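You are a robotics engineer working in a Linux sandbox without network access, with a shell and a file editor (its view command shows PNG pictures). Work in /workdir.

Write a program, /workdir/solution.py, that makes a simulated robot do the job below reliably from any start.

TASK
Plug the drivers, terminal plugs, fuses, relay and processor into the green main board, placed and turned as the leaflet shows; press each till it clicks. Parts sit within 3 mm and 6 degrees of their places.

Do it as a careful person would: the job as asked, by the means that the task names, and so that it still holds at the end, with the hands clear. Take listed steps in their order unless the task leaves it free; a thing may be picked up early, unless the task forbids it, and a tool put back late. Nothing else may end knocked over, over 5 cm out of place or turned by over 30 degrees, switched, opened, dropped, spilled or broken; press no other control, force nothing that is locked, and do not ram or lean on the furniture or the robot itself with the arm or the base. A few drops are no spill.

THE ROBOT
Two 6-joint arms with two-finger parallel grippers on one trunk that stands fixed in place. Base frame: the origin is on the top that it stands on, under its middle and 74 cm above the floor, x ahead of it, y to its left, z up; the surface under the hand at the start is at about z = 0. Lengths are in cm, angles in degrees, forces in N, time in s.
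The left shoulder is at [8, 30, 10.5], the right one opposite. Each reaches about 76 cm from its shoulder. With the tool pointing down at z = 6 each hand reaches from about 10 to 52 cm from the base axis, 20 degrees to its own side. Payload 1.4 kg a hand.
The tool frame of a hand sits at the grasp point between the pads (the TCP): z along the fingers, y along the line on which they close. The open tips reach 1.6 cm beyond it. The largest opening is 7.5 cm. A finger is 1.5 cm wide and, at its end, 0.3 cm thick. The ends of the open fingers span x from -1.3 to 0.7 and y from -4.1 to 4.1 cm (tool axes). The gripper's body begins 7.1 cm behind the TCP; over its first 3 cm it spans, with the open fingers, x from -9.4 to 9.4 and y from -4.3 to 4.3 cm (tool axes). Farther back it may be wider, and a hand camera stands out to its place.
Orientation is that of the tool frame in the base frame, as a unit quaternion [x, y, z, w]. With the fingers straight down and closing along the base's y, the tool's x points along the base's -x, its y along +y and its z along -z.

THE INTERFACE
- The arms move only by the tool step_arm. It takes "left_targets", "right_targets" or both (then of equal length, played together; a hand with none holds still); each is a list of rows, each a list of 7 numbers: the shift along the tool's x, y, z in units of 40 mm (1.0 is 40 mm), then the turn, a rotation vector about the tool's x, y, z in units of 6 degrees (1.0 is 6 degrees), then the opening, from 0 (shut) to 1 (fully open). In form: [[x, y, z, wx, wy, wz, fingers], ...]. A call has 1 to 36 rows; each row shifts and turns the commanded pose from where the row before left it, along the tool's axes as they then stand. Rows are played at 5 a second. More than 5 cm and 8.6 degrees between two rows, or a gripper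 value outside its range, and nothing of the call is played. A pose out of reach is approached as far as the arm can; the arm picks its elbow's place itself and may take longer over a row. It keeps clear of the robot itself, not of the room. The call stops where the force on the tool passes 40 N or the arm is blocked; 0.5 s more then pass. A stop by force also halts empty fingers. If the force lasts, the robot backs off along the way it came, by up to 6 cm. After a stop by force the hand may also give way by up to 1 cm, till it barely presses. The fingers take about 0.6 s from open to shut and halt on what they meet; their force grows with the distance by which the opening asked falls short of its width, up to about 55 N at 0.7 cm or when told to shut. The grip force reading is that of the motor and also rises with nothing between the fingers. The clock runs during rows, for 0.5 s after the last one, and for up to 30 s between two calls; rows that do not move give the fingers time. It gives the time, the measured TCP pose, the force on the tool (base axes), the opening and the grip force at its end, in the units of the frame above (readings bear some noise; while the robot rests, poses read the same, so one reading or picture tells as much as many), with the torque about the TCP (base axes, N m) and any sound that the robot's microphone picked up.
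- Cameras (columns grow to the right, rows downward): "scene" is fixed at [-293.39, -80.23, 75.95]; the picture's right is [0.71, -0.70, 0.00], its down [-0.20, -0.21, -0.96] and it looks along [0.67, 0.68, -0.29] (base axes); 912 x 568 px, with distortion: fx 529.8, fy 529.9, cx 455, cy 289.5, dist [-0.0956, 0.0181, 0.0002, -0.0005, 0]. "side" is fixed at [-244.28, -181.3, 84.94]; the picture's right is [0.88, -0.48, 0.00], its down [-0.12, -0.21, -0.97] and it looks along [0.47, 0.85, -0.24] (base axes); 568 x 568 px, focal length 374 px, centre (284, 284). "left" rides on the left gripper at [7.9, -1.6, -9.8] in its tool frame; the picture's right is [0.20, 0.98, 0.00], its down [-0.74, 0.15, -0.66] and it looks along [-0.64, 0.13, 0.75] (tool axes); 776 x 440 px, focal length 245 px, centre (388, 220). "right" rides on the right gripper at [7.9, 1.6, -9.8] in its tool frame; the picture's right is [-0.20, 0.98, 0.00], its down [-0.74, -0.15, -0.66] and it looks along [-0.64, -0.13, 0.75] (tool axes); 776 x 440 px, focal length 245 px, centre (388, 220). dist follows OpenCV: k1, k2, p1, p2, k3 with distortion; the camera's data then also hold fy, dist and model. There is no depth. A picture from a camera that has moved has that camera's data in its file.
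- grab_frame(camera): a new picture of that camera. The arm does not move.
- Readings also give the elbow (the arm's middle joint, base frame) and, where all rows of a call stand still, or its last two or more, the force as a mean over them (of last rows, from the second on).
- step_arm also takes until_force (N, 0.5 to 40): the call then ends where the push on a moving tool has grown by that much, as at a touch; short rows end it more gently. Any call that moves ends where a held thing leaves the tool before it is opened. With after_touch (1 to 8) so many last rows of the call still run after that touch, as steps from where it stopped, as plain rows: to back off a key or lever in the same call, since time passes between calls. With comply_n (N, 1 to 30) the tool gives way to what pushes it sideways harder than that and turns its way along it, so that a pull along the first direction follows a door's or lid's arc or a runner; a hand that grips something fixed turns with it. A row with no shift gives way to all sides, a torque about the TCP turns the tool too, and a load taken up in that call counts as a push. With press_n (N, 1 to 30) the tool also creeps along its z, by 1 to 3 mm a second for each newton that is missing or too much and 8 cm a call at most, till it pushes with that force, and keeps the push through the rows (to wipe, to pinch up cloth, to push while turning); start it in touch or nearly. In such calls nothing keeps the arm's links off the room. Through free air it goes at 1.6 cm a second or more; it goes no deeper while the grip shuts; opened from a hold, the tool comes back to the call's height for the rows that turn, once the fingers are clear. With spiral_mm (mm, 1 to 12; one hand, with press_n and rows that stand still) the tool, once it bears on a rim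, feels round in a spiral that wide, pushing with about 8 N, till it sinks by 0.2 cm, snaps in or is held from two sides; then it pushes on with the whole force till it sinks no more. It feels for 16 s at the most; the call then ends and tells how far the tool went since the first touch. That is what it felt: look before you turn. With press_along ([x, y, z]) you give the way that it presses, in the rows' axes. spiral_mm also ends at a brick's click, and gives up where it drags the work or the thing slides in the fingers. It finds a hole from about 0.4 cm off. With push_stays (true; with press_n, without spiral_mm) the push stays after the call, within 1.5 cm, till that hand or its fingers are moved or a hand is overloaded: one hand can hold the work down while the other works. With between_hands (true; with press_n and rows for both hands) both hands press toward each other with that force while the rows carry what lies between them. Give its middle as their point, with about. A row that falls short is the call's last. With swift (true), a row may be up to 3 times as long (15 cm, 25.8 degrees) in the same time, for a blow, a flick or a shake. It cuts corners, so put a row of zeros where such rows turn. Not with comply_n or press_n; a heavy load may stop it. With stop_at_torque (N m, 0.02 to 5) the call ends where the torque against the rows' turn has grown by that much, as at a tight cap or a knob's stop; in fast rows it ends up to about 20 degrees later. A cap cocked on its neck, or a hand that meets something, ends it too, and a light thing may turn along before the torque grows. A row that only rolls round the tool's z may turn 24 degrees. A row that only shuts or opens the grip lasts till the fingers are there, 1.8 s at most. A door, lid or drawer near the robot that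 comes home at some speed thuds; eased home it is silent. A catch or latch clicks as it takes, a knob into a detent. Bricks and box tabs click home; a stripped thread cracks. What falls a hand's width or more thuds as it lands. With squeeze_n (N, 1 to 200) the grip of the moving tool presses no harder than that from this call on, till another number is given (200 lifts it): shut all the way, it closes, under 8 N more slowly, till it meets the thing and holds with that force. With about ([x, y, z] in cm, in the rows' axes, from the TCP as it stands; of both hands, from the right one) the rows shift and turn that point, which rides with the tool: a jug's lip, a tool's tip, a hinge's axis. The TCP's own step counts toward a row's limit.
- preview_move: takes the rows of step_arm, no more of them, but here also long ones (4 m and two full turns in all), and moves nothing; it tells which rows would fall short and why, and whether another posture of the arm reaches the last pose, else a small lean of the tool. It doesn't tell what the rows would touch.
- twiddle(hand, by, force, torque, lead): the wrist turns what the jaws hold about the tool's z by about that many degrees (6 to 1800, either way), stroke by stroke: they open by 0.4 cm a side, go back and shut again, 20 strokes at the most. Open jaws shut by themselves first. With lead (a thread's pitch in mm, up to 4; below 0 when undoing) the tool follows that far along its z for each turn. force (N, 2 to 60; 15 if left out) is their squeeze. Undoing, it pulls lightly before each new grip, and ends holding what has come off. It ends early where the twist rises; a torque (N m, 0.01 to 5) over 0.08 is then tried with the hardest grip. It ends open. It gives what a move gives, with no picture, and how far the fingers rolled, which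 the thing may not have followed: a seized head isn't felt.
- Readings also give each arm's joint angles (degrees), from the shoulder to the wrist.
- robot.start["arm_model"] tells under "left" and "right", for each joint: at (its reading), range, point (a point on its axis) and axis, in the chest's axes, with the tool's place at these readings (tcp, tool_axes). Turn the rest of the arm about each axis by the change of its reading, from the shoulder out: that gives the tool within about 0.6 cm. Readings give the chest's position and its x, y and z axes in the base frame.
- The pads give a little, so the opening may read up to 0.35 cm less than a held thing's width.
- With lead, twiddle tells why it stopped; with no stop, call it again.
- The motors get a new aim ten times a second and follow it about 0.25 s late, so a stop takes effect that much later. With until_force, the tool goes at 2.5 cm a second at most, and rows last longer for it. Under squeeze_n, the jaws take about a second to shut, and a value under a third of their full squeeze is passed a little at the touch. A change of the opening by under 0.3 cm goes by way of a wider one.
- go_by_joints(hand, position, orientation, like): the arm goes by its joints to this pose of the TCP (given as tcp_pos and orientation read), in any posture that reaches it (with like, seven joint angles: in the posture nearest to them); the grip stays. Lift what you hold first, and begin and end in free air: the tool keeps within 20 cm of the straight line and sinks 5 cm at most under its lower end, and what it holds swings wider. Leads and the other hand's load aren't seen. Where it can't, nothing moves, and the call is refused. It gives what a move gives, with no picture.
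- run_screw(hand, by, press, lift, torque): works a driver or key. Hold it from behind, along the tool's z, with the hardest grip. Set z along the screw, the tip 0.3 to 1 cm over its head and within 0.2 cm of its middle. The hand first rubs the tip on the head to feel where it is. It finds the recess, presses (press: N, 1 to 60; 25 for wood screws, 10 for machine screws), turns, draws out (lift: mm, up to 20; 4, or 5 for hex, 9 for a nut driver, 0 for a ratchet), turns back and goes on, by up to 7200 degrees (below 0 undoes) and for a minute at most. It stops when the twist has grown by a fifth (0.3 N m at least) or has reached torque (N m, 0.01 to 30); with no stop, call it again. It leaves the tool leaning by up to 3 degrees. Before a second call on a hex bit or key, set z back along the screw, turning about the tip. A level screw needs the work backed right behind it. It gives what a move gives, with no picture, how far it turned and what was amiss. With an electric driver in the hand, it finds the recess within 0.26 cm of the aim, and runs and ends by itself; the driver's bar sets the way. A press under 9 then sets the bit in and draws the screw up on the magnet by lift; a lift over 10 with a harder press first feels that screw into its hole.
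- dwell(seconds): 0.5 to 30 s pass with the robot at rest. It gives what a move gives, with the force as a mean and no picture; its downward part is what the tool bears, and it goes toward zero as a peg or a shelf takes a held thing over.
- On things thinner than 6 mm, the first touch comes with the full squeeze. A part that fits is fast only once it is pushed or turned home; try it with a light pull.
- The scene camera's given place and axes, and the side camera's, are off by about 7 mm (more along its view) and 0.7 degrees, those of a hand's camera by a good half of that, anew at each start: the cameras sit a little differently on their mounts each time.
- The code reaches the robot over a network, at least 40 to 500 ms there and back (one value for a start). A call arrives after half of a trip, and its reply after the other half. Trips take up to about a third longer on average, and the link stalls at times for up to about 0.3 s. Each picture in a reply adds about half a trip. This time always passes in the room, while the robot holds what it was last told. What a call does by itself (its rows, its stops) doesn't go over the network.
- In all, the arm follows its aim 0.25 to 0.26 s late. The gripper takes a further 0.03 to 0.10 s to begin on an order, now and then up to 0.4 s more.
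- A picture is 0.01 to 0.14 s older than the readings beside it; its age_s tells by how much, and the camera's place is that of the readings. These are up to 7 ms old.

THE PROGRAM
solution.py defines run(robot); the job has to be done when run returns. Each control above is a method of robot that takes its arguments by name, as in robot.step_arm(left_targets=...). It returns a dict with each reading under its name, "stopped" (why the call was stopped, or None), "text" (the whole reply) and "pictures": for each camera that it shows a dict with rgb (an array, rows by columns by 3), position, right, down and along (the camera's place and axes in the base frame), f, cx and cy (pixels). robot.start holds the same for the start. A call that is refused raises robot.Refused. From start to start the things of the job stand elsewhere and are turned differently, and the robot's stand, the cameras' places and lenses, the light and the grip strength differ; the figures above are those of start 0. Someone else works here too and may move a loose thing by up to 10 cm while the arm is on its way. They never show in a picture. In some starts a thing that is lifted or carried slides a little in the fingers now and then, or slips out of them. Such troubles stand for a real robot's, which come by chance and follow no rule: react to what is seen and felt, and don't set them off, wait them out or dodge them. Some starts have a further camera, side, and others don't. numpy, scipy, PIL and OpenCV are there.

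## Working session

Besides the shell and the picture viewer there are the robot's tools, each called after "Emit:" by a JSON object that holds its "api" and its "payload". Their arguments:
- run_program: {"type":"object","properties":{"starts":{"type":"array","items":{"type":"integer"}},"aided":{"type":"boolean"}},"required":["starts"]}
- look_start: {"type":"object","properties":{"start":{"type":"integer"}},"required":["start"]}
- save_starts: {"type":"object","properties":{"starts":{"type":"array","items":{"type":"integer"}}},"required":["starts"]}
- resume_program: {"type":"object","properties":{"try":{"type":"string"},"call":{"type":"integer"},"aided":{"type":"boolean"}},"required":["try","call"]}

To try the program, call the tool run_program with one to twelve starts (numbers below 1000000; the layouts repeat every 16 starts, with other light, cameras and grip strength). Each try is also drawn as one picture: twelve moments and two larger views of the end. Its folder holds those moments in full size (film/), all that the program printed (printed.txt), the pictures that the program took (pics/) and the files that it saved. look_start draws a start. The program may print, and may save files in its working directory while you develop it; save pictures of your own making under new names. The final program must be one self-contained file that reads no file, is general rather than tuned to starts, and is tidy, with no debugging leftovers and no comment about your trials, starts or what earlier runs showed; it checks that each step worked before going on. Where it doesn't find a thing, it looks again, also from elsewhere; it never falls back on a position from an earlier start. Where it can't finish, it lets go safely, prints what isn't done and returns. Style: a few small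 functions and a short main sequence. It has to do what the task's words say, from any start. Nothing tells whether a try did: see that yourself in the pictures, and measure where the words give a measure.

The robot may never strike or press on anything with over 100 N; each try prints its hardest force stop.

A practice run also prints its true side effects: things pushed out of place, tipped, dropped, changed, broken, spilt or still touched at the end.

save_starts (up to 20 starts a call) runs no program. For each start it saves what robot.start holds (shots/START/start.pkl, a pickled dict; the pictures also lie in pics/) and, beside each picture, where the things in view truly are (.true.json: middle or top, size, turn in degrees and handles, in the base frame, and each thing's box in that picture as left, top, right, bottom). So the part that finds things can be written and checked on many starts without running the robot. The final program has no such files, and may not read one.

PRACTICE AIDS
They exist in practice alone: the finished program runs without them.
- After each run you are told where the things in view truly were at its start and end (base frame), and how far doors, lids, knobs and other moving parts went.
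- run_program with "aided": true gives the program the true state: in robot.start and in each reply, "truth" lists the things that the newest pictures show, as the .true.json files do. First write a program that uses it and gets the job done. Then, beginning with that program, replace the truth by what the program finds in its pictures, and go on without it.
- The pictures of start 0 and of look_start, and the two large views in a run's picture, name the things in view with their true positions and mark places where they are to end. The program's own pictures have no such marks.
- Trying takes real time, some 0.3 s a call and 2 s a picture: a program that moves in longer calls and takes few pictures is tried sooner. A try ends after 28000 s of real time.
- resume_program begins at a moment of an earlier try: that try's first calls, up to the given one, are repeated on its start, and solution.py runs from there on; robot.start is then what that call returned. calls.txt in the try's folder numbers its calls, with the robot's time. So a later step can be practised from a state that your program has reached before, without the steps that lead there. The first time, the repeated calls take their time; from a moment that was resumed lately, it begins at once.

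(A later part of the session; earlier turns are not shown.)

```bash
cd /workdir && cat src/s5*.py src/s6*.py
```

```text
# ---------------------------------------------------------------- getting about

class Relief:
    """The height of whatever stands on the table."""
    CELL, CORNER, SHAPE = .2, np.array([-30, -110]), (1100, 650)

    def __init__(self, things):
        heights = np.zeros(self.SHAPE, np.float32)
        blocks = [block for thing in things for block in thing.corners]
        for block in sorted(blocks, key=lambda block: block[:, 2].max()):
            outline = np.int32(np.rint((block[:, :2] - self.CORNER) / self.CELL))
            cv2.fillConvexPoly(heights, cv2.convexHull(outline), block[:, 2].max())
        self.fine, self.medium, self.coarse = (grow(heights, radius) for radius in (1, 4, 11))

    def room(self, points, heights):
        return points[..., 2] - sample(heights, (points[..., :2] - self.CORNER) / self.CELL)

    def headroom(self, arm, q):
        """How far the hand is above the height at which it may travel, over parts not yet seen too."""
        load = [carry(arm.tool(q), arm.held.corners[:3].reshape(-1, 3))] if arm.held else []
        points = np.concatenate([*arm.outline(arm.tool(q), max(arm.opening, arm.width())), *load], -2)
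        return np.minimum(self.room(points, self.coarse) - 1.5, points[..., 2] - 5.5).min(-1)


def raised(arm, q, height, outward=0.):
    """The postures that put the tool above these, leaning outward no more than its reach demands."""
    turn = spin('z', -arm.side * q[:, 0])
    pose = turn @ shift(outward, 0, height) @ inverse(turn) @ arm.tool(q)
    pivot = shift(*pose[:, :3, 3].T) @ turn
    options = pivot @ spin('y', -np.arange(0, 90, 2.)[:, None]) @ inverse(pivot) @ pose
    best = np.minimum(arm.leeway(options), 0).argmax(0)
    return np.clip(arm.posture(options[best, np.arange(len(q))]), JOINT_LOW, JOINT_HIGH)


def travel(arm, relief, goal, extra=0.):
    """Goes up, across and down to a posture."""
    line = np.linspace(arm.solve(arm.aim), goal, 21)
    route, detour = line, np.zeros((2, len(line)))
    for _ in range(3):
        detour -= np.minimum([relief.headroom(arm, route) - extra, arm.elbow_room(route, max(arm.opening, arm.width())) - 2], 0)
        route = raised(arm, line, maximum_filter(detour[0], 3), detour[1])
    if arm.adrift:
        arm.follow(route[:1])
        arm.anchor()
    arm.follow(route[:1], route[1:], [goal])


@cache
def lookouts(arm):
    """Many postures, with the first joint at zero, in which the camera looks down at the table."""
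    q = CHANCE.uniform(JOINT_LOW + 4, JOINT_HIGH - 4, (250000, 6)) * [0, 1, 1, 1, 1, 1]
    q = q[(np.abs(q[:, 1:4].sum(1) - 165) < 55) & (np.abs(q[:, 4] - 90) < 50)]
    tool = arm.links(q)[5]
    return q[(tool[:, 2, 3] > 7) & (tool[:, 2, 3] < 28) & (tool[:, 0, 3] > 22)]


def effort(arm, q):
    """About how many seconds the way to these postures takes."""
    now, then = arm.links(arm.solve(arm.aim))[5], arm.links(q)[5]
    return np.maximum(distance(now, then) / 20, np.linalg.norm(q - arm.solve(arm.aim), axis=-1) / 45)


def first_clear(arm, relief, q, cost, radius=90.):
    """The cheapest of these postures that keeps clear of things and within the radius of the arm's foot."""
    for batch in np.array_split(q[np.argsort(cost)], len(q) // 200 + 1):
        extent = np.linalg.norm(arm.outline(arm.tool(batch), arm.opening)[1][..., :2] - arm.foot[:2], axis=-1).max(-1)
        clear = (relief.headroom(arm, batch) > 0) & (arm.elbow_room(batch, arm.opening) > 3) & (extent < radius)
        if clear.any():
            return batch[clear.argmax()]
    raise Setback('there is no place to look from')


def vantage(arm, relief, points, away, earlier, radius):
    """A posture that shows the points from about that far above, and otherwise than the earlier shots did."""
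    middle = points.mean(0)
    q = np.tile(lookouts(arm), (3, 1))
    q[:, 0] = -arm.side * heading(middle - arm.foot) + CHANCE.normal(0, 20, len(q))
    camera = arm.tool(q) @ arm.mount()
    ray = camera[:, :3, 3] - middle
    useful = (np.abs(q[:, 0]) < 115) & (np.linalg.norm(ray, axis=1) < away + 15)
    q, camera, ray = q[useful], camera[useful], ray[useful]
    shown = sample(open_view(arm.mount(), arm.opening, 14), project(carry(inverse(camera), points))).mean(1)
    cost = np.abs(np.linalg.norm(ray, axis=1) - away) / 2 + 25 * np.maximum(.78 - unit(ray)[:, 2], 0) - 25 * shown + effort(arm, q)
    for shot in earlier:
        alike = 16 * np.maximum(unit(ray) @ unit(shot.camera[:3, 3] - middle) - .55, 0)
        cost += alike / len(earlier) + 8 * np.exp(-np.linalg.norm((q - shot.joints) * [1, 1, 1, 1, 1, .5], axis=1) / 50)
    return first_clear(arm, relief, q, cost, radius)


def overview(arm, relief, earlier, radius):
    """A posture that shows much of what the earlier shots left out of the arm's range."""
    points = np.stack(combinations(np.arange(-6, 82, 4.), np.arange(-20, 76, 4.) * arm.side, [1]), -1)
    points = points[np.linalg.norm(points - arm.foot, axis=1) < 74]
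    view = open_view(arm.mount(), arm.opening, 14)
    seen = sum((np.minimum(sharpness(shot.camera, view, points), 1) for shot in earlier), np.zeros(len(points)))
    q = CHANCE.permutation(lookouts(arm))[:3000]
    q[:, 0] = CHANCE.uniform(-60, 90, len(q))
    gain = np.minimum(sharpness(arm.tool(q) @ arm.mount(), view, points), 1) @ np.exp(-2 * seen)
    return first_clear(arm, relief, q, -gain / (effort(arm, q) + 8), radius)


# ---------------------------------------------------------------- choosing grips

IMPOSSIBLE, RISKY, DETOUR, FINGERTIP = 100, 24, 14, 1.6
SIDES = np.array([*spin('z', np.arange(0, 360, 90)), *spin('x', np.array([90, -90]))])


def hindrance(arm, relief, poses, opening):
    """What speaks against each of these tool poses: little room, or joints near their stops."""
    leeway = arm.leeway(poses)
    cost = .3 * np.maximum(10 - leeway, 0) + 3 * IMPOSSIBLE * (leeway < 0) + 3 * IMPOSSIBLE * (poses[:, 2, 2] > -.4)
    for mishap in arm.mishaps:
        cost += 12 * np.exp(-angle_between(poses, mishap) / 25) * (distance(poses, mishap) < 7)
    able = cost < IMPOSSIBLE
    opening = np.resize(opening, len(poses))[able]
    tips, hand = arm.outline(poses[able], opening)
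    elbow_room = arm.elbow_room(arm.posture(poses[able]), opening)
    room = np.min([relief.room(tips, relief.fine).min(1) + .08, relief.room(hand, relief.medium).min(1), elbow_room], 0)
    cost[able] += (np.where(room < 0, IMPOSSIBLE - 30 * room, 0) + 4 * np.clip(-relief.room(tips, relief.medium).min(1), 0, 1)
                   + 2 * np.clip(1.2 - relief.room(hand, relief.coarse).min(1), 0, 2) + 5 * np.maximum(2 - elbow_room, 0) ** 2)
    return cost


def pinch(kind, choices):
    """For rows of side, pitch, lean, twist, depth, offset and slack: the tool's pose in the part's frame,
    the opening to come with, the width gripped, and what speaks against such a grip."""
    side, pitch, lean, twist, depth, offset, slack = choices.T
    frames, middle, model = SIDES[np.int32(side)], body_middle(kind), MODELS[kind]
    half = np.r_[model[0, 3:5], middle[2] - TONGUE]
    turns, axes = frames @ spin('y', pitch) @ DOWN @ spin('x', lean) @ spin('z', twist), np.abs(frames[:, :3, 1])
    poses = shift(*(middle - axes * [0, 0, TONGUE / 2]).T) @ turns @ shift(offset, 0, depth - FINGERTIP)
    width = axes @ (2 * half + [0, 0, TONGUE])
    pads = carry(poses, width[:, None, None] * [(0, -.5, 0), (0, .5, 0)] + [0, 0, FINGERTIP - .3])
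    overlap = (half - np.abs(pads - middle) + 9 * axes[:, None]).min((1, 2))
    opening = 2 * (np.abs(carry(inverse(poses), corners(model[:10]).reshape(-1, 3))[..., 1]).max(1) + slack)
    cost = ((lean ** 2 + twist ** 2) / 60 + 3 * np.abs(offset) + 2 * np.abs(.7 - depth) + 5 * np.abs(1.1 - slack)
            + 25 * np.maximum(.35 - overlap, 0) + 3 * axes[:, 2] + IMPOSSIBLE * ((overlap < 0) | (slack < .35)))
    return poses, np.minimum(opening, FULL_OPENING), width, cost


def seating_cost(arm, relief, seats, grips, width, margin):
    """What speaks against plugging a part in, for each seat and each grip; a steep view of it is best."""
    low = carry(grips, finger_points(3)[:, :2].reshape(-1, 3))[..., 2].min(1)
    able = (low > TONGUE + margin) & (np.abs(grips[:, :2, 1]).max(1) > .995) & (grips[:, 2, 2] < -.45)
    cost = np.full((len(seats), len(grips)), 3. * IMPOSSIBLE)
    slant = 7 * (1 - unit((grips[able] @ arm.mount())[:, :3, 3])[:, 2]) + 4 * (1 + grips[able, 2, 2])
    cost[:, able] = [hindrance(arm, relief, seat @ grips[able], np.resize(width, len(grips))[able] + 1) + slant for seat in seats]
    return cost


def square_choices(slacks=(.6, 1.1)):
    return np.stack(combinations(range(6), np.arange(-180, 180, 3), [0], [0], np.arange(-.3, .8, .15), [0], slacks), 1)


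@cache
def layings(kind):
    """The poses in which a part can be laid down on the origin, and what speaks against each."""
    turns = upended(rests(kind)) @ shift(*-body_middle(kind))
    unsteady = sum(9 * ((rests(kind) @ rests(kind, rock).T).max(1) < .999) for rock in (10, 17))
    return shift(z=-carry(turns, corners(MODELS[kind]).reshape(-1, 3))[..., 2].min(1)) @ turns, unsteady


def table_cost(arm, kind, grips, opening):
    """What speaks against each grip on a part that lies on the bare table, for each way it can lie."""
    level = (layings(kind)[0] @ grips[:, None])[..., 2, :]
    tips, rest = ((level[..., :3] @ np.swapaxes(points, -1, -2)).min(2) + level[..., 3] for points in arm.hand(opening))
    return (IMPOSSIBLE * ((tips < -.3) | (rest < 0) | (np.abs(level[..., 1]) > .3)) + 2 * np.clip(1.2 - rest, 0, 2)).T


class Outlook:
    """What is left to do with a part: to plug it in, after laying it down and gripping it anew if need be."""

    def __init__(self, arm, relief, kind, seats):
        self.arm, self.relief, self.kind, self.seats = arm, relief, kind, seats
        self.grips, self.opening, width, risk = pinch(kind, square_choices([1.1]))
        seating, table = seating_cost(arm, relief, seats, self.grips, width, .4).min(0), table_cost(arm, kind, self.grips, self.opening)
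        self.when_laid = np.full(len(table), 2. * IMPOSSIBLE)
        for _ in range(4):
            self.when_gripped = risk + np.minimum(seating, (table + self.when_laid[:, None]).min(0))
            self.when_laid = DETOUR + 4 * arm.regrips + layings(kind)[1] + (table + self.when_gripped).min(1)
        self.promising = np.argsort(table + self.when_gripped, 1)[:, np.r_[:150, 150:1500:7]]

    def cost(self, grips, width):
        laid = table_cost(self.arm, self.kind, grips, width + 2) + self.when_laid[:, None]
        return np.minimum(seating_cost(self.arm, self.relief, self.seats, grips, width, .4).min(0), laid.min(0))


def plan_grip(arm, relief, part, outlook):
    """The best grip on a part: its whole cost, its risk, the tool's pose and the opening. If no square grip
    will do, skewed ones are bred from the least bad."""
    choices = square_choices()
    for spread in (1, .7, .5, .3, .2, .1, 0):
        grips, opening, width, risk = pinch(part.kind, choices)
        poses = part.pose @ grips
        risk += np.maximum(hindrance(arm, relief, poses, opening), hindrance(arm, outlook.relief, poses, width))
        cost = risk + np.minimum(outlook.cost(grips, width), 90) + 90 * (risk > RISKY)
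        ranked = np.argsort(cost)
        best = ranked[0]
        if not spread or (spread == 1 and risk[best] < RISKY):
            log('grip', cost[best], risk[best], choices[best], 'tilt', np.degrees(np.arccos(-poses[best, 2, 2])), arm.posture(poses[best]).round())
            return cost[best], risk[best], poses[best], opening[best]
        choices = np.repeat(choices[ranked[:int(20 + 200 * spread ** 3)]], int(24 / spread ** .5), 0)
        choices[1:] += CHANCE.normal(0, spread, choices[1:].shape) * [0, 10, 18, 18, .4, .4, .3]


def free_spots(arm, relief, things, count=5):
    """Bare places within easy reach that lie among the things, and so on the table."""
    places = CHART[::2, ::2].reshape(-1, 3)
    edges = ConvexHull(np.vstack([thing.corners.reshape(-1, 3)[:, :2] for thing in things])).equations
    room = sample(cv2.distanceTransform(np.uint8(relief.fine == 0), cv2.DIST_L2, 5), (places[:, :2] - relief.CORNER) / relief.CELL) * relief.CELL
    room = np.minimum(room, 2 - (places[:, :2] @ edges[:, :2].T + edges[:, 2]).max(1))
    value = np.minimum(room, 7) + 5 * np.minimum(room, 4) - np.maximum(np.abs(np.linalg.norm((places - arm.foot)[:, :2], axis=1) - 36) - 6, 0) / 3
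    value -= np.linalg.norm(places - arm.tool()[:3, 3], axis=1) / 40
    for _ in range(count):
        spot = places[value.argmax()]
        yield spot
        value[np.linalg.norm(places - spot, axis=1) < 7] = -np.inf


def plan_rest(arm, spots, outlook):
    """The pose in which to lay the held part down so that it can then be gripped well. If the hand can put it in
    no steady pose, it is set down just as it is held."""
    held, (lying, unsteady) = arm.held, layings(arm.held.kind)
    places = np.vstack([shift(*spot) @ spin('z', np.arange(0, 360, 15)) for spot in spots])
    poses, ways = np.vstack([place @ lying for place in places]), np.resize(np.arange(len(lying)), len(places) * len(lying))
    cost = hindrance(arm, outlook.relief, shift(z=.3) @ poses @ inverse(held.pose), arm.width() + 2)
    cost += IMPOSSIBLE * (np.abs((lying @ inverse(held.pose))[ways, 2, 1]) > .4)
    best = [i for i in np.argsort(cost + outlook.when_laid[ways])[:240] if cost[i] < IMPOSSIBLE]
    if not best:
        poses = places @ shift(z=max(held.corners[..., 2].max(), FINGERTIP)) @ DOWN
        return poses[hindrance(arm, outlook.relief, poses, arm.width() + 2).argmin()] @ held.pose
    cost = (cost + unsteady[ways])[best] + [
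        (outlook.when_gripped[some] + hindrance(arm, outlook.relief, pose @ outlook.grips[some], outlook.opening[some])).min()
        for pose, some in zip(poses[best], outlook.promising[ways[best]])]
    log('rest', cost.min(), 'up', poses[best[cost.argmin()], 2, :3], poses[best[cost.argmin()], :2, 3], arm.posture(poses[best[cost.argmin()]] @ inverse(held.pose)).round())
    return poses[best[cost.argmin()]]


def plan_drag(arm, cleared, part):
    """How shut fingers, behind a part or on it, can drag it to a better place: the cost, the first and last pose."""
    ways, floor = spin('z', np.arange(0, 360, 15))[:, :3, 0], part.corners[..., 2].min()
    swept = part.corners[0] * [1, 1, 0] + [0, 0, floor] + ways[:, None] * np.arange(1, 4.)[:, None, None, None]
    way = ways[np.argmin((np.linalg.norm((part.middle + 3 * ways - arm.foot)[:, :2], axis=1) - 36) ** 2 / 60
                         - 8 * np.clip(cleared.room(swept, cleared.fine), -1, 0).mean(0).sum(1)
                         - np.clip(cleared.room(swept[-1], cleared.medium), -1, 0).sum(1) / 2)]
    on_top = part.middle + [0, 0, (part.size / 2 / (np.abs(part.pose[2, :3]) + 1e-6)).min() - .3]
    behind = np.r_[part.middle[:2], floor + .45] + way * (((part.corners - part.middle) @ way).min() - 1)
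    tilt, lean, roll = combinations(np.arange(-66, 40, 3), np.arange(-30, 31, 10), np.arange(-110, 111, 10))
    turns = spin('z', heading(part.middle - arm.foot)) @ spin('y', tilt) @ spin('x', lean) @ spin('z', roll) @ DOWN
    starts = np.vstack([shift(*tip) @ turns @ shift(z=-FINGERTIP) for tip in (behind, on_top)])
    cost = (hindrance(arm, cleared, starts, 0.) + hindrance(arm, cleared, shift(*4 * way) @ starts, 0.) + 4 * starts[:, 2, 2]
            + np.r_[hindrance(arm, Relief([part]), starts[:len(turns)], 0.) / 10, np.full(len(turns), 20)])
    log('drag', cost.min(), 'on top', cost.argmin() // len(turns), arm.posture(starts[cost.argmin()]).round(), way)
    return cost.min(), starts[cost.argmin()], shift(*4 * way) @ starts[cost.argmin()]


# ---------------------------------------------------------------- keeping track of the table

def calibrate(arm, sights):
    """Sets the arm's errors so that all sights (a shot, the board's pose before its camera) put the board in
    one level place. Gives that place and the misfit of each sight."""
    q, seen = np.array([shot.joints for shot, _ in sights]), np.array([pose for _, pose in sights])
    middles = [shift(*BOARD_POINTS[sample(shot.open, project(carry(pose, BOARD_POINTS))) > 0].mean(0)) for shot, pose in sights]
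    first = levelled(sights[-1][0].camera @ seen[-1])

    def misfits(values):
        arm.errors = USUAL_ERRORS + values[3:] * ERROR_SPREAD
        board = first @ shift(*values[:2]) @ spin('z', values[2])
        gaps = [gap(board @ middle, pose @ middle) for pose, middle in zip(arm.tool(q) @ arm.mount() @ seen, middles)]
        return board, np.array(gaps) / np.repeat([.06, .18], 3)

    best = least_squares(lambda values: np.r_[misfits(values)[1].ravel(), values], np.zeros(27), loss='soft_l1', f_scale=2)
    board, gaps = misfits(best.x)
    return board, np.abs(gaps).max(1)


def first_glimpse(arm):
    """Where this hand's picture at the start suggests the board to be, and how strongly."""
    return locate([Shot(arm, arm.robot.start['pictures'][arm.name])], BOARD_MARKS)


def find_board(shot, board, others=()):
    """The board as this picture shows it, where it was or anywhere else; None if it does not."""
    for anywhere in (False, True):
        pose = locate([shot], BOARD_MARKS)[0] if anywhere else board.pose
        found = fit([shot], replace(board, pose=pose), (6, 5, 4, 3, 2, 2, 1.5, 1, 1, .6, .6), others, fine=1)
        if found.share > .35:
            return found
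    return None


def find_trays(shots):
    trays, pose = [], None
    for _ in range(2):
        pose, score = locate(shots, TRAY_MARKS, shun=pose)
        if score > .2:
            views = sharpest(shots, carry(pose, [point for _, point, _ in TRAY_MARKS]), 3)
            trays.append(max((fit(views, Thing(kind, pose @ spin('z', turn)), (4, 3, 2, 1, 1), fine=1, stiffness=(0, 0, 1e9, 1e9, 1e9, 0))
                              for kind in ('tray A', 'tray B') for turn in (0, 180)), key=lambda tray: tray.cover))
    return trays


class Bench:
    """The working arm, and what is known of the things before it."""

    def __init__(self, arm, idle):
        self.arm, self.white, self.board = arm, None, Thing('main board', first_glimpse(arm)[0])
        self.body = [Thing('trunk', np.eye(4)), Thing('idle arm', levelled(idle.links(idle.joints())[0]))]
        self.leaflets, self.trays, self.loose, self.empty, self.lost_at = [], [], [], list(SOCKETS), None

    def things(self, without=None):
        return [thing for thing in (*self.body, self.board, *self.trays, *self.loose) if thing and thing is not without]

    def parts(self, kind):
        return [part for part in self.loose if part.kind == kind]

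    def relief(self, without=None):
        return Relief(self.leaflets + self.things(without))

    def seats(self, socket):
        """The poses that a part may have in this socket; drivers and fuses fit either way round."""
        kind, x, y = socket
        return self.board.pose @ shift(x, y, SEAT) @ spin('z', np.array([0, 180] if kind.endswith(('driver', 'fuse')) else [0]))

    def outlook(self, part, socket):
        """What is left to do with a part, if it is for this socket or else for the next one of its kind."""
        socket = next(other for other in (socket, *self.empty) if other[0] == part.kind)
        return Outlook(self.arm, self.relief(part), part.kind, self.seats(socket))

    def snap(self):
        return Shot(self.arm, self.arm.robot.grab_frame(camera=self.arm.name)['pictures'][self.arm.name], self.white)

    def look_around(self, earlier, count):
        """Adds pictures of the whole table; till the leaflet is found the arm keeps near its foot."""
        shots, relief = list(earlier), self.relief()
        for _ in range(count):
            travel(self.arm, relief, overview(self.arm, relief, shots, 58 if self.leaflets else 42), 1)
            shots.append(self.snap())
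        return shots

    def look_at(self, points, away, earlier=()):
        relief, radius = self.relief(), np.linalg.norm((points.mean(0) - self.arm.foot)[:2]) + 5
        travel(self.arm, relief, vantage(self.arm, relief, points, away, earlier, max(radius, 52) if self.leaflets else 45), .5)
        return self.snap()

    def sight_board(self, earlier=()):
        """Looks for the board till a picture shows it well; gives that picture."""
        shots = list(earlier)
        for attempt in range(9):
            shots = self.look_around(shots, 1) if attempt % 3 == 2 else [*shots, self.look_at(carry(self.board.pose, BOARD_POINTS), 22, shots)]
            board = find_board(shots[-1], self.board)
            self.board.pose = board.pose if board else locate(shots[-1:], BOARD_MARKS)[0]
            if board:
                return shots[-1]
        raise Setback('the main board is not in sight')

    def calibrate(self):
        """Looks at the board in many postures till the sights agree; gives their pictures."""
        sights = []
        for _ in range(30):
            shot = self.sight_board([shot for shot, _ in sights])
            sights.append((shot, inverse(shot.camera) @ self.board.pose))
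            self.board.pose, misfits = calibrate(self.arm, sights)
            log('calibrate', misfits, shot.joints.round())
            while misfits.max() > 6 and len(sights) > 1:
                sights = [sight for sight, misfit in zip(sights[1:], misfits[1:]) if misfit < misfits.max()] or sights[-1:]
                self.board.pose, misfits = calibrate(self.arm, sights)
            if len(sights) == 10:
                return [shot for shot, _ in sights]
        raise Setback('the sights of the main board do not agree')

    def survey(self):
        """Calibrates the arm on the main board, then finds everything else."""
        shots = self.calibrate()
        self.white = table_grey(shots)
        for shot in shots:
            shot.white = self.white
            shot.place()
        shots = self.look_around(shots, 2)
        self.find_leaflet(shots)
        self.resurvey(shots, 5)

    def find_leaflet(self, shots):
        pose, score = locate(shots, LEAFLET_MARKS, 2)
        log('leaflet', score, gap(np.eye(4), pose))
        if score > .18:
            self.leaflets = [Thing('leaflet', pose)]

    def resurvey(self, earlier=(), count=10):
        shots = self.look_around(earlier, count)
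        self.find_leaflet(shots)
        self.trays = find_trays(shots)
        self.take_stock(shots, self.arm.foot, 82)

    def upset(self, shot, point, radius):
        """Whether the colour of the main board or a tray shows near a point where the table should be bare."""
        bare = 1 - grow(np.uint8(render(self.leaflets + self.things(), shot.camera)[1] >= 0), 8)
        odd = np.uint8(np.maximum(shot.likeness('pcb'), shot.likeness('teal')) > .8) * bare * shot.open
        near = CHART[np.linalg.norm(CHART - point, axis=-1) < radius + 3]
        log('upset', sample(1 - grow(1 - odd, 5), shot.pixels(near)).sum())
        return sample(1 - grow(1 - odd, 5), shot.pixels(near)).sum() > 40

    def inspect(self, point, radius, count=2):
        """Looks closely at what lies round a point."""
        shots = []
        for _ in range(count):
            shots.append(self.look_at(around(point, radius / 2), radius + 7, shots))
        if any(self.upset(shot, point, radius) for shot in shots):
            self.resurvey([self.sight_board()])
        self.take_stock(shots, point, radius)

    def take_stock(self, shots, centre, radius):
        """Finds afresh the loose parts that these pictures show within a circle."""
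        def inside(points):
            return (np.linalg.norm((points - centre)[..., :2], axis=-1) < radius) & (
                sum(sample(1 - grow(1 - shot.open, 10), shot.pixels(points)) for shot in shots) > 0)

        self.loose = [part for part in self.loose if not inside(part.middle[None])[0]]
        tall = Relief(self.body + self.leaflets)
        for kind, wanted in Counter(kind for kind, _, _ in self.empty).items():
            untried, chart, found = inside(CHART + [0, 0, 1.4]) & (tall.room(CHART, tall.fine) > -1.2) & (CHART[..., 0] > -8), None, 0
            for _ in range(wanted + 4):
                chart = hints(shots, self.things(), kind) if chart is None else chart
                if found == wanted or (chart * untried).max() < .04:
                    break
                point = CHART.reshape(-1, 3)[(chart * untried).argmax()] + [0, 0, 1.4]
                part = recognise(sharpest(shots, around(point, 1.5), 3), self.things(), kind, point)
                log('stock', kind, (chart * untried).max(), point, self.is_new(part), describe(self, part))
                if self.is_new(part):
                    self.loose.append(part)
                    chart, found = None, found + 1
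                else:
                    untried &= np.linalg.norm((CHART - point)[..., :2], axis=-1) > 2.5
            surplus = [part for part in self.loose if part.kind == kind][:-wanted]
            self.loose = [part for part in self.loose if part not in surplus]

    def is_new(self, part):
        """Whether a match is good, could lie there, and is not a part already known."""
        share, cover = dict(processor=(.5, 0), relay=(.55, .08)).get(part.kind, (.3, .08))
        known = [other.middle for other in self.loose] + [Thing(socket[0], self.seats(socket)[0]).middle for socket in SOCKETS if socket not in self.empty]
        return (part.share > share and part.cover > cover and -2 < part.corners[..., 2].min() < 5.5
                and all(np.linalg.norm(part.middle - middle) > 1 for middle in known))
```

```bash
cd /workdir && cat src/s7*.py
```

```text
# ---------------------------------------------------------------- handling a part

EMPTY = .3


def grounded(part, relief):
    """The part exactly at rest on the table or a tray, if it nearly is so."""
    ups = rests(part.kind) @ part.pose[:3, :3].T
    tilt = np.degrees(np.cross(ups[ups[:, 2].argmax()], (0, 0, 1)))
    level = replace(part, pose=shift(*part.middle) @ from_vector(np.r_[0, 0, 0, tilt]) @ shift(*-part.middle) @ part.pose)
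    rise = min(part.middle[2] - relief.room(part.middle[None], relief.fine)[0], 1) - level.corners[..., 2].min()
    if np.linalg.norm(tilt) < 8 and abs(rise) < .5:
        return replace(level, pose=shift(z=rise) @ level.pose)
    return replace(part, pose=shift(z=max(-part.corners[..., 2].min(), 0)) @ part.pose)


def squared(held):
    """The part turned and shifted as flat jaws do it."""
    axis = np.abs(held.pose[1, :3]).argmax()
    tilt = np.degrees(np.arcsin(np.cross(held.pose[:3, axis] * np.sign(held.pose[1, axis]), (0, 1, 0))))
    return Thing(held.kind, shift(*held.middle * [1, 0, 1]) @ from_vector(np.r_[0, 0, 0, tilt]) @ shift(*-held.middle) @ held.pose)


def in_fingers(shot, held, firm):
    """How the part sits in the tool frame. One picture tells little about its distance and its pitch, so these
    are kept firmly unless it has slid."""
    view, along_view = copy(shot), spin('y', 38) @ shift(*-held.middle)
    view.camera = along_view @ shot.arm.mount()
    centred = Thing(held.kind, along_view @ squared(held).pose @ shift(z=held.size[2] / 2),
                    boxes=held.boxes - np.array([0, 0, 1, 0, 0, 1, 0]) * held.size[2] / 2)
    seen = fit([view], centred, (4, 3, 2, 1.5, 1, 1, .7, .7), stiffness=(2, 60, 80, 1, 1, 1) if firm else (2, 60, 10, 1, .005, 1))
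    return Thing(held.kind, inverse(along_view) @ seen.pose @ shift(z=-held.size[2] / 2), seen.share)


def check_hold(bench, shot):
    """Makes sure that the part is still in the fingers, and follows it if it has slid there."""
    def belief(part):
        return part.share - angle_between(part.pose, held.pose) / 500

    arm, held = bench.arm, bench.arm.held
    if arm.width() < EMPTY:
        arm.fail('the fingers hold nothing')
    seen = in_fingers(shot, held, True)
    moved = np.linalg.norm(np.cross(seen.middle - held.middle, arm.mount()[:3, 2]))
    log('hold', seen.middle - held.middle, 'moved', moved, 'share', seen.share, 'width', arm.width(), in_hand(bench, seen))
    if seen.share > .3 and (moved > .07 or not held.share):
        arm.held = seen
    if seen.share < .3 or moved > .25:
        tool = arm.tool(shot.joints)
        anew = recognise([shot], bench.things(), held.kind, carry(tool, [held.middle])[0])
        freed = max((in_fingers(shot, start, False) for start in (seen, replace(anew, pose=inverse(tool) @ anew.pose))), key=belief)
        log('hold anew', freed.middle - held.middle, gap(held.pose, freed.pose)[3:], freed.share)
        if belief(freed) > max(seen.share + .08, .4):
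            arm.held = freed
            raise Setback('the part has turned in the fingers')


def lift(arm, height):
    arm.follow(raised(arm, np.tile(arm.joints(), (4, 1)), np.linspace(.25, 1, 4) * height), stride=1.5)


def hover(bench, pose, height=3.5):
    travel(bench.arm, bench.relief(), raised(bench.arm, bench.arm.posture(pose)[None], height)[0])


def lower(arm, pose, height=.3):
    arm.follow(raised(arm, np.tile(arm.posture(pose), (4, 1)), np.array([3, 2, 1, height])), stride=1.)


def last_look(bench, part):
    """The part as the hand sees it from just above."""
    seen = fit([bench.snap().facing(part.middle)], Thing(part.kind, part.pose), (4, 3, 2, 1.5, 1, 1, .7), bench.things(part),
               stiffness=(1, 1, 30, .5, .5, .02))
    log('last look', gap(part.pose, seen.pose), describe(bench, seen))
    if seen.share < .35 * part.share or distance(seen.pose, part.pose) > 1.2:
        bench.lost_at = part.middle
        bench.arm.fail('the part is no longer where it was')
    return seen


def pick(bench, part, pose, opening):
    arm = bench.arm
    arm.opening = opening
    hover(bench, pose)
    seen = last_look(bench, part)
    pose = shift(*(seen.middle - part.middle)) @ pose
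    lower(arm, pose)
    arm.settle(pose, .15)
    log('at grip', gap(pose, arm.tool()))
    if distance(pose, arm.tool()) > .7:
        arm.fail('something is in the way of the fingers')
    arm.held = squared(Thing(part.kind, inverse(arm.tool()) @ seen.pose))
    bench.loose.remove(part)
    arm.grip(0)
    lift(arm, 5)
    check_hold(bench, bench.snap())


def drag(bench, part, start, end):
    arm = bench.arm
    arm.opening = 0
    hover(bench, start)
    lower(arm, start, 0)
    arm.slide(end, .5)
    lift(arm, 4)
    arm.mishaps.append(start)
    part.pose, part.share = shift(*gap(start, end)[:3] / 2) @ part.pose, 0


def search(bench, kind):
    """Looks for a part that has gone astray: where it was lost, all over the table, then closely on the board."""
    if bench.lost_at is not None:
        point, bench.lost_at = np.r_[bench.lost_at[:2], 1.5], None
        bench.inspect(point, 13, 3)
    if not bench.parts(kind):
        bench.resurvey([bench.sight_board()])
    for x in (-9, 0, 9):
        if not bench.parts(kind):
            bench.inspect(carry(bench.board.pose, [(x, 0, 2)])[0], 11)
    if not bench.parts(kind):
        raise Setback(f'no {kind} is in sight')


def plan_pick(bench, part, socket):
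    outlook = bench.outlook(part, socket)
    part.pose = grounded(part, outlook.relief).pose
    return plan_grip(bench.arm, bench.relief(), part, outlook)


def close_look(bench, part):
    """The part as it shows from nearby. If someone has moved it, other things may have moved too."""
    bench.inspect(part.middle, 7)
    near = [other for other in bench.parts(part.kind) if np.linalg.norm(other.middle - part.middle) < (2.5 if part.share else 7)]
    if near:
        return min(near, key=lambda other: np.linalg.norm(other.middle - part.middle))
    if part.share:
        bench.resurvey([bench.sight_board()])
    else:
        bench.lost_at = part.middle
    raise Setback('the part is no longer where it was')


def fetch(bench, socket):
    """Takes the handiest part for a socket; else drags it to a better place, or takes away what is in the way."""
    bench.arm.opening = FULL_OPENING
    search(bench, socket[0])
    part = close_look(bench, min(bench.parts(socket[0]), key=lambda part: plan_pick(bench, part, socket)[0]))
    _, risk, pose, opening = plan_pick(bench, part, socket)
    if risk < RISKY:
        return pick(bench, part, pose, opening)
    cost, start, end = plan_drag(bench.arm, bench.relief(part), part)
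    if cost < min(risk + 20, IMPOSSIBLE):
        return drag(bench, part, start, end)
    for other in sorted(bench.loose, key=lambda other: np.linalg.norm(other.middle - part.middle)):
        _, risk, pose, opening = plan_pick(bench, other, socket)
        if risk < IMPOSSIBLE and np.linalg.norm(other.middle - part.middle) < 12:
            return pick(bench, other, pose, opening)
    bench.arm.mishaps = []
    raise Setback('the fingers cannot get at the part')


def let_go(arm, slack):
    arm.grip(arm.width() + slack)
    arm.held = None
    lift(arm, 4)


def lay_down(bench, socket):
    arm = bench.arm
    pose = plan_rest(arm, free_spots(arm, bench.relief(), bench.things()), bench.outlook(arm.held, socket))
    hover(bench, pose @ inverse(arm.held.pose))
    check_hold(bench, bench.snap())
    target = pose @ inverse(arm.held.pose)
    lower(arm, target, .5)
    arm.settle(shift(z=.05) @ target, .3)
    bench.loose.append(Thing(arm.held.kind, pose))
    arm.regrips += 1
    let_go(arm, 2)
    log('laid', describe(bench, bench.loose[-1]))


# ---------------------------------------------------------------- plugging a part in

def best_seat(bench, socket):
    """The pose, in the board's frame, in which the held part can be plugged in; None if there is none."""
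    arm, seats = bench.arm, bench.seats(socket)
    cost = seating_cost(arm, bench.relief(), seats, inverse(arm.held.pose)[None], arm.width(), .1)[:, 0]
    square = any(-.25 < width - arm.width() < .5 for width in np.ptp(arm.held.corners[[0, 2 % len(arm.held.boxes)], :, 1], axis=1))
    log('seat', cost, square, arm.posture(seats[cost.argmin()] @ inverse(arm.held.pose)).round())
    return inverse(bench.board.pose) @ seats[cost.argmin()] if square and cost.min() < 40 else None


def sight_socket(bench, place):
    """The tool's pose with the part seated, from one picture of both."""
    arm, shot = bench.arm, bench.snap()
    check_hold(bench, shot)
    part = replace(arm.held, pose=arm.tool(shot.joints) @ arm.held.pose)
    board = find_board(shot, bench.board, [part])
    if not board or distance(board.pose @ place, bench.board.pose @ place) > 1.5:
        arm.mishaps.append(arm.tool())
        bench.sight_board()
        raise Setback('the main board has moved')
    log('sight', gap(place, inverse(board.pose) @ part.pose), board.share, describe(bench, replace(part, pose=bench.board.pose @ inverse(board.pose) @ part.pose)).split('|')[-1])
    return board.pose @ place @ inverse(arm.held.pose)


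def line_up(bench, place):
    """Brings the part's tongue just over its socket; gives the tool's pose with the part seated."""
    arm, seated = bench.arm, sight_socket(bench, place)
    for _ in range(3):
        arm.settle(shift(z=TONGUE + .5) @ seated, .15)
        seated = sight_socket(bench, place)
        if distance(arm.tool(), shift(z=TONGUE + .5) @ seated) < .35:
            break
    return seated


def press(arm, seated, radius):
    """Sets the tongue on the socket, circles till it has found the mouth, and presses till the part clicks."""
    clicks, tongue = arm.clicks, arm.held.pose[:3, 3]
    radii = np.r_[0, 0, 0, 0, np.linspace(.25, radius, int(20 * radius)), .3, 0]
    height = np.maximum(TONGUE + .25 - .2 * np.arange(len(radii)), TONGUE - .25)
    circles = shift(*radii * spin('z', 52 * np.arange(len(radii)))[:, :2, 0].T, height)
    arm.bear(circles @ seated, tongue, np.clip(np.arange(len(radii)) - 1, 0, 2.5))
    for force in (5, 10, 15, 20):
        clicked = arm.clicks > clicks
        arm.bear(shift(z=[0, 0, -.1]) @ seated, tongue, force + np.array([-3, -1.5, 0]))
        log('press', force, arm.reply[arm.name + '_ft_force'], gap(seated, arm.tool()))
        if clicked:
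            break
    arm.bear(np.array([arm.tool()] * 3), tongue, [force / 2, 0, 0])
    return arm.clicks > clicks


def plug_in(bench, socket, place):
    """Presses the held part into its socket; if it will not click, lays it down to be gripped anew."""
    arm = bench.arm
    hover(bench, bench.board.pose @ place @ inverse(arm.held.pose))
    for radius in (.55, 1.1):
        if press(arm, line_up(bench, place), radius):
            bench.loose.append(Thing(socket[0], bench.seats(socket)[0]))
            let_go(arm, 1.2)
            return check_seat(bench, socket, bench.loose[-1])
        lift(arm, 2.5)
    arm.mishaps.append(arm.tool())
    check_hold(bench, bench.snap())
    return lay_down(bench, socket)


def check_seat(bench, socket, part):
    """Counts a socket as filled if pictures from above show the part in it, turned the right way."""
    kind, x, y = socket
    bench.arm.opening, shots, votes = FULL_OPENING, [], 0
    for _ in range(3):
        shots.append(bench.look_at(around(part.middle, 2), 13, shots))
        board = find_board(shots[-1], bench.board, [part]) or bench.board
        seat = board.pose @ shift(x, y, SEAT)
        view = [shots[-1].facing(Thing(kind, seat).middle)]
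        seen = fit(view, Thing(kind, seat), (1.5, 1, .7), [board], stiffness=(20, 20, 20, .1, .1, .1))
        fits = [fit(view, Thing(kind, seen.pose @ turn), [.7], [board]) for turn in likenesses(kind)]
        log('check', [(round(f.share, 2), round(f.cover, 2)) for f in fits], gap(seat, seen.pose), describe(bench, part).split('|')[-1])
        votes += np.array([merit(turned) for turned in fits])
        if seen.share > .3 and distance(seen.pose, seat) < .3 and all(votes[0] > votes[1:] + .02 * (3 - len(shots))):
            bench.loose.remove(part)
            bench.empty.remove(socket)
            bench.board.boxes = np.vstack([bench.board.boxes, part.boxes + [x, y, SEAT, x, y, SEAT, 0]])
            return
    raise Setback('the part does not sit right')


# ---------------------------------------------------------------- the job

def next_step(bench, socket):
    arm = bench.arm
    if arm.held and arm.adrift:
        arm.grip(0)
    if arm.held and arm.width() < EMPTY:
        arm.held, bench.lost_at = None, arm.tool()[:3, 3]
    if not arm.held:
        fetch(bench, socket)
    elif arm.held.kind == socket[0] and (place := best_seat(bench, socket)) is not None:
        plug_in(bench, socket, place)
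    else:
        lay_down(bench, socket)


def fill(bench, socket):
    """Works on one socket till its part is in, or too many steps have been spent on it."""
    bench.arm.mishaps, bench.arm.regrips = [], 0
    for _ in range(20):
        try:
            log(checkpoint(bench), socket)
            next_step(bench, socket)
        except (Setback, bench.arm.robot.Refused) as setback:
            log('SETBACK', setback)
        if socket not in bench.empty:
            return


def assemble(bench):
    for _ in range(2):
        for socket in list(bench.empty):
            fill(bench, socket)
    print('Not done:', bench.empty, bench.arm.reply['t'])


def run(robot):
    idle, arm = sorted((Arm(robot, name) for name in ('left', 'right')), key=lambda arm: first_glimpse(arm)[1])
    idle.follow(raised(idle, idle.joints()[None], 0, min(0, 21 - np.linalg.norm((idle.aim[:3, 3] - idle.foot)[:2]))))
    bench = Bench(arm, idle)
    bench.survey()
    assemble(bench)
```

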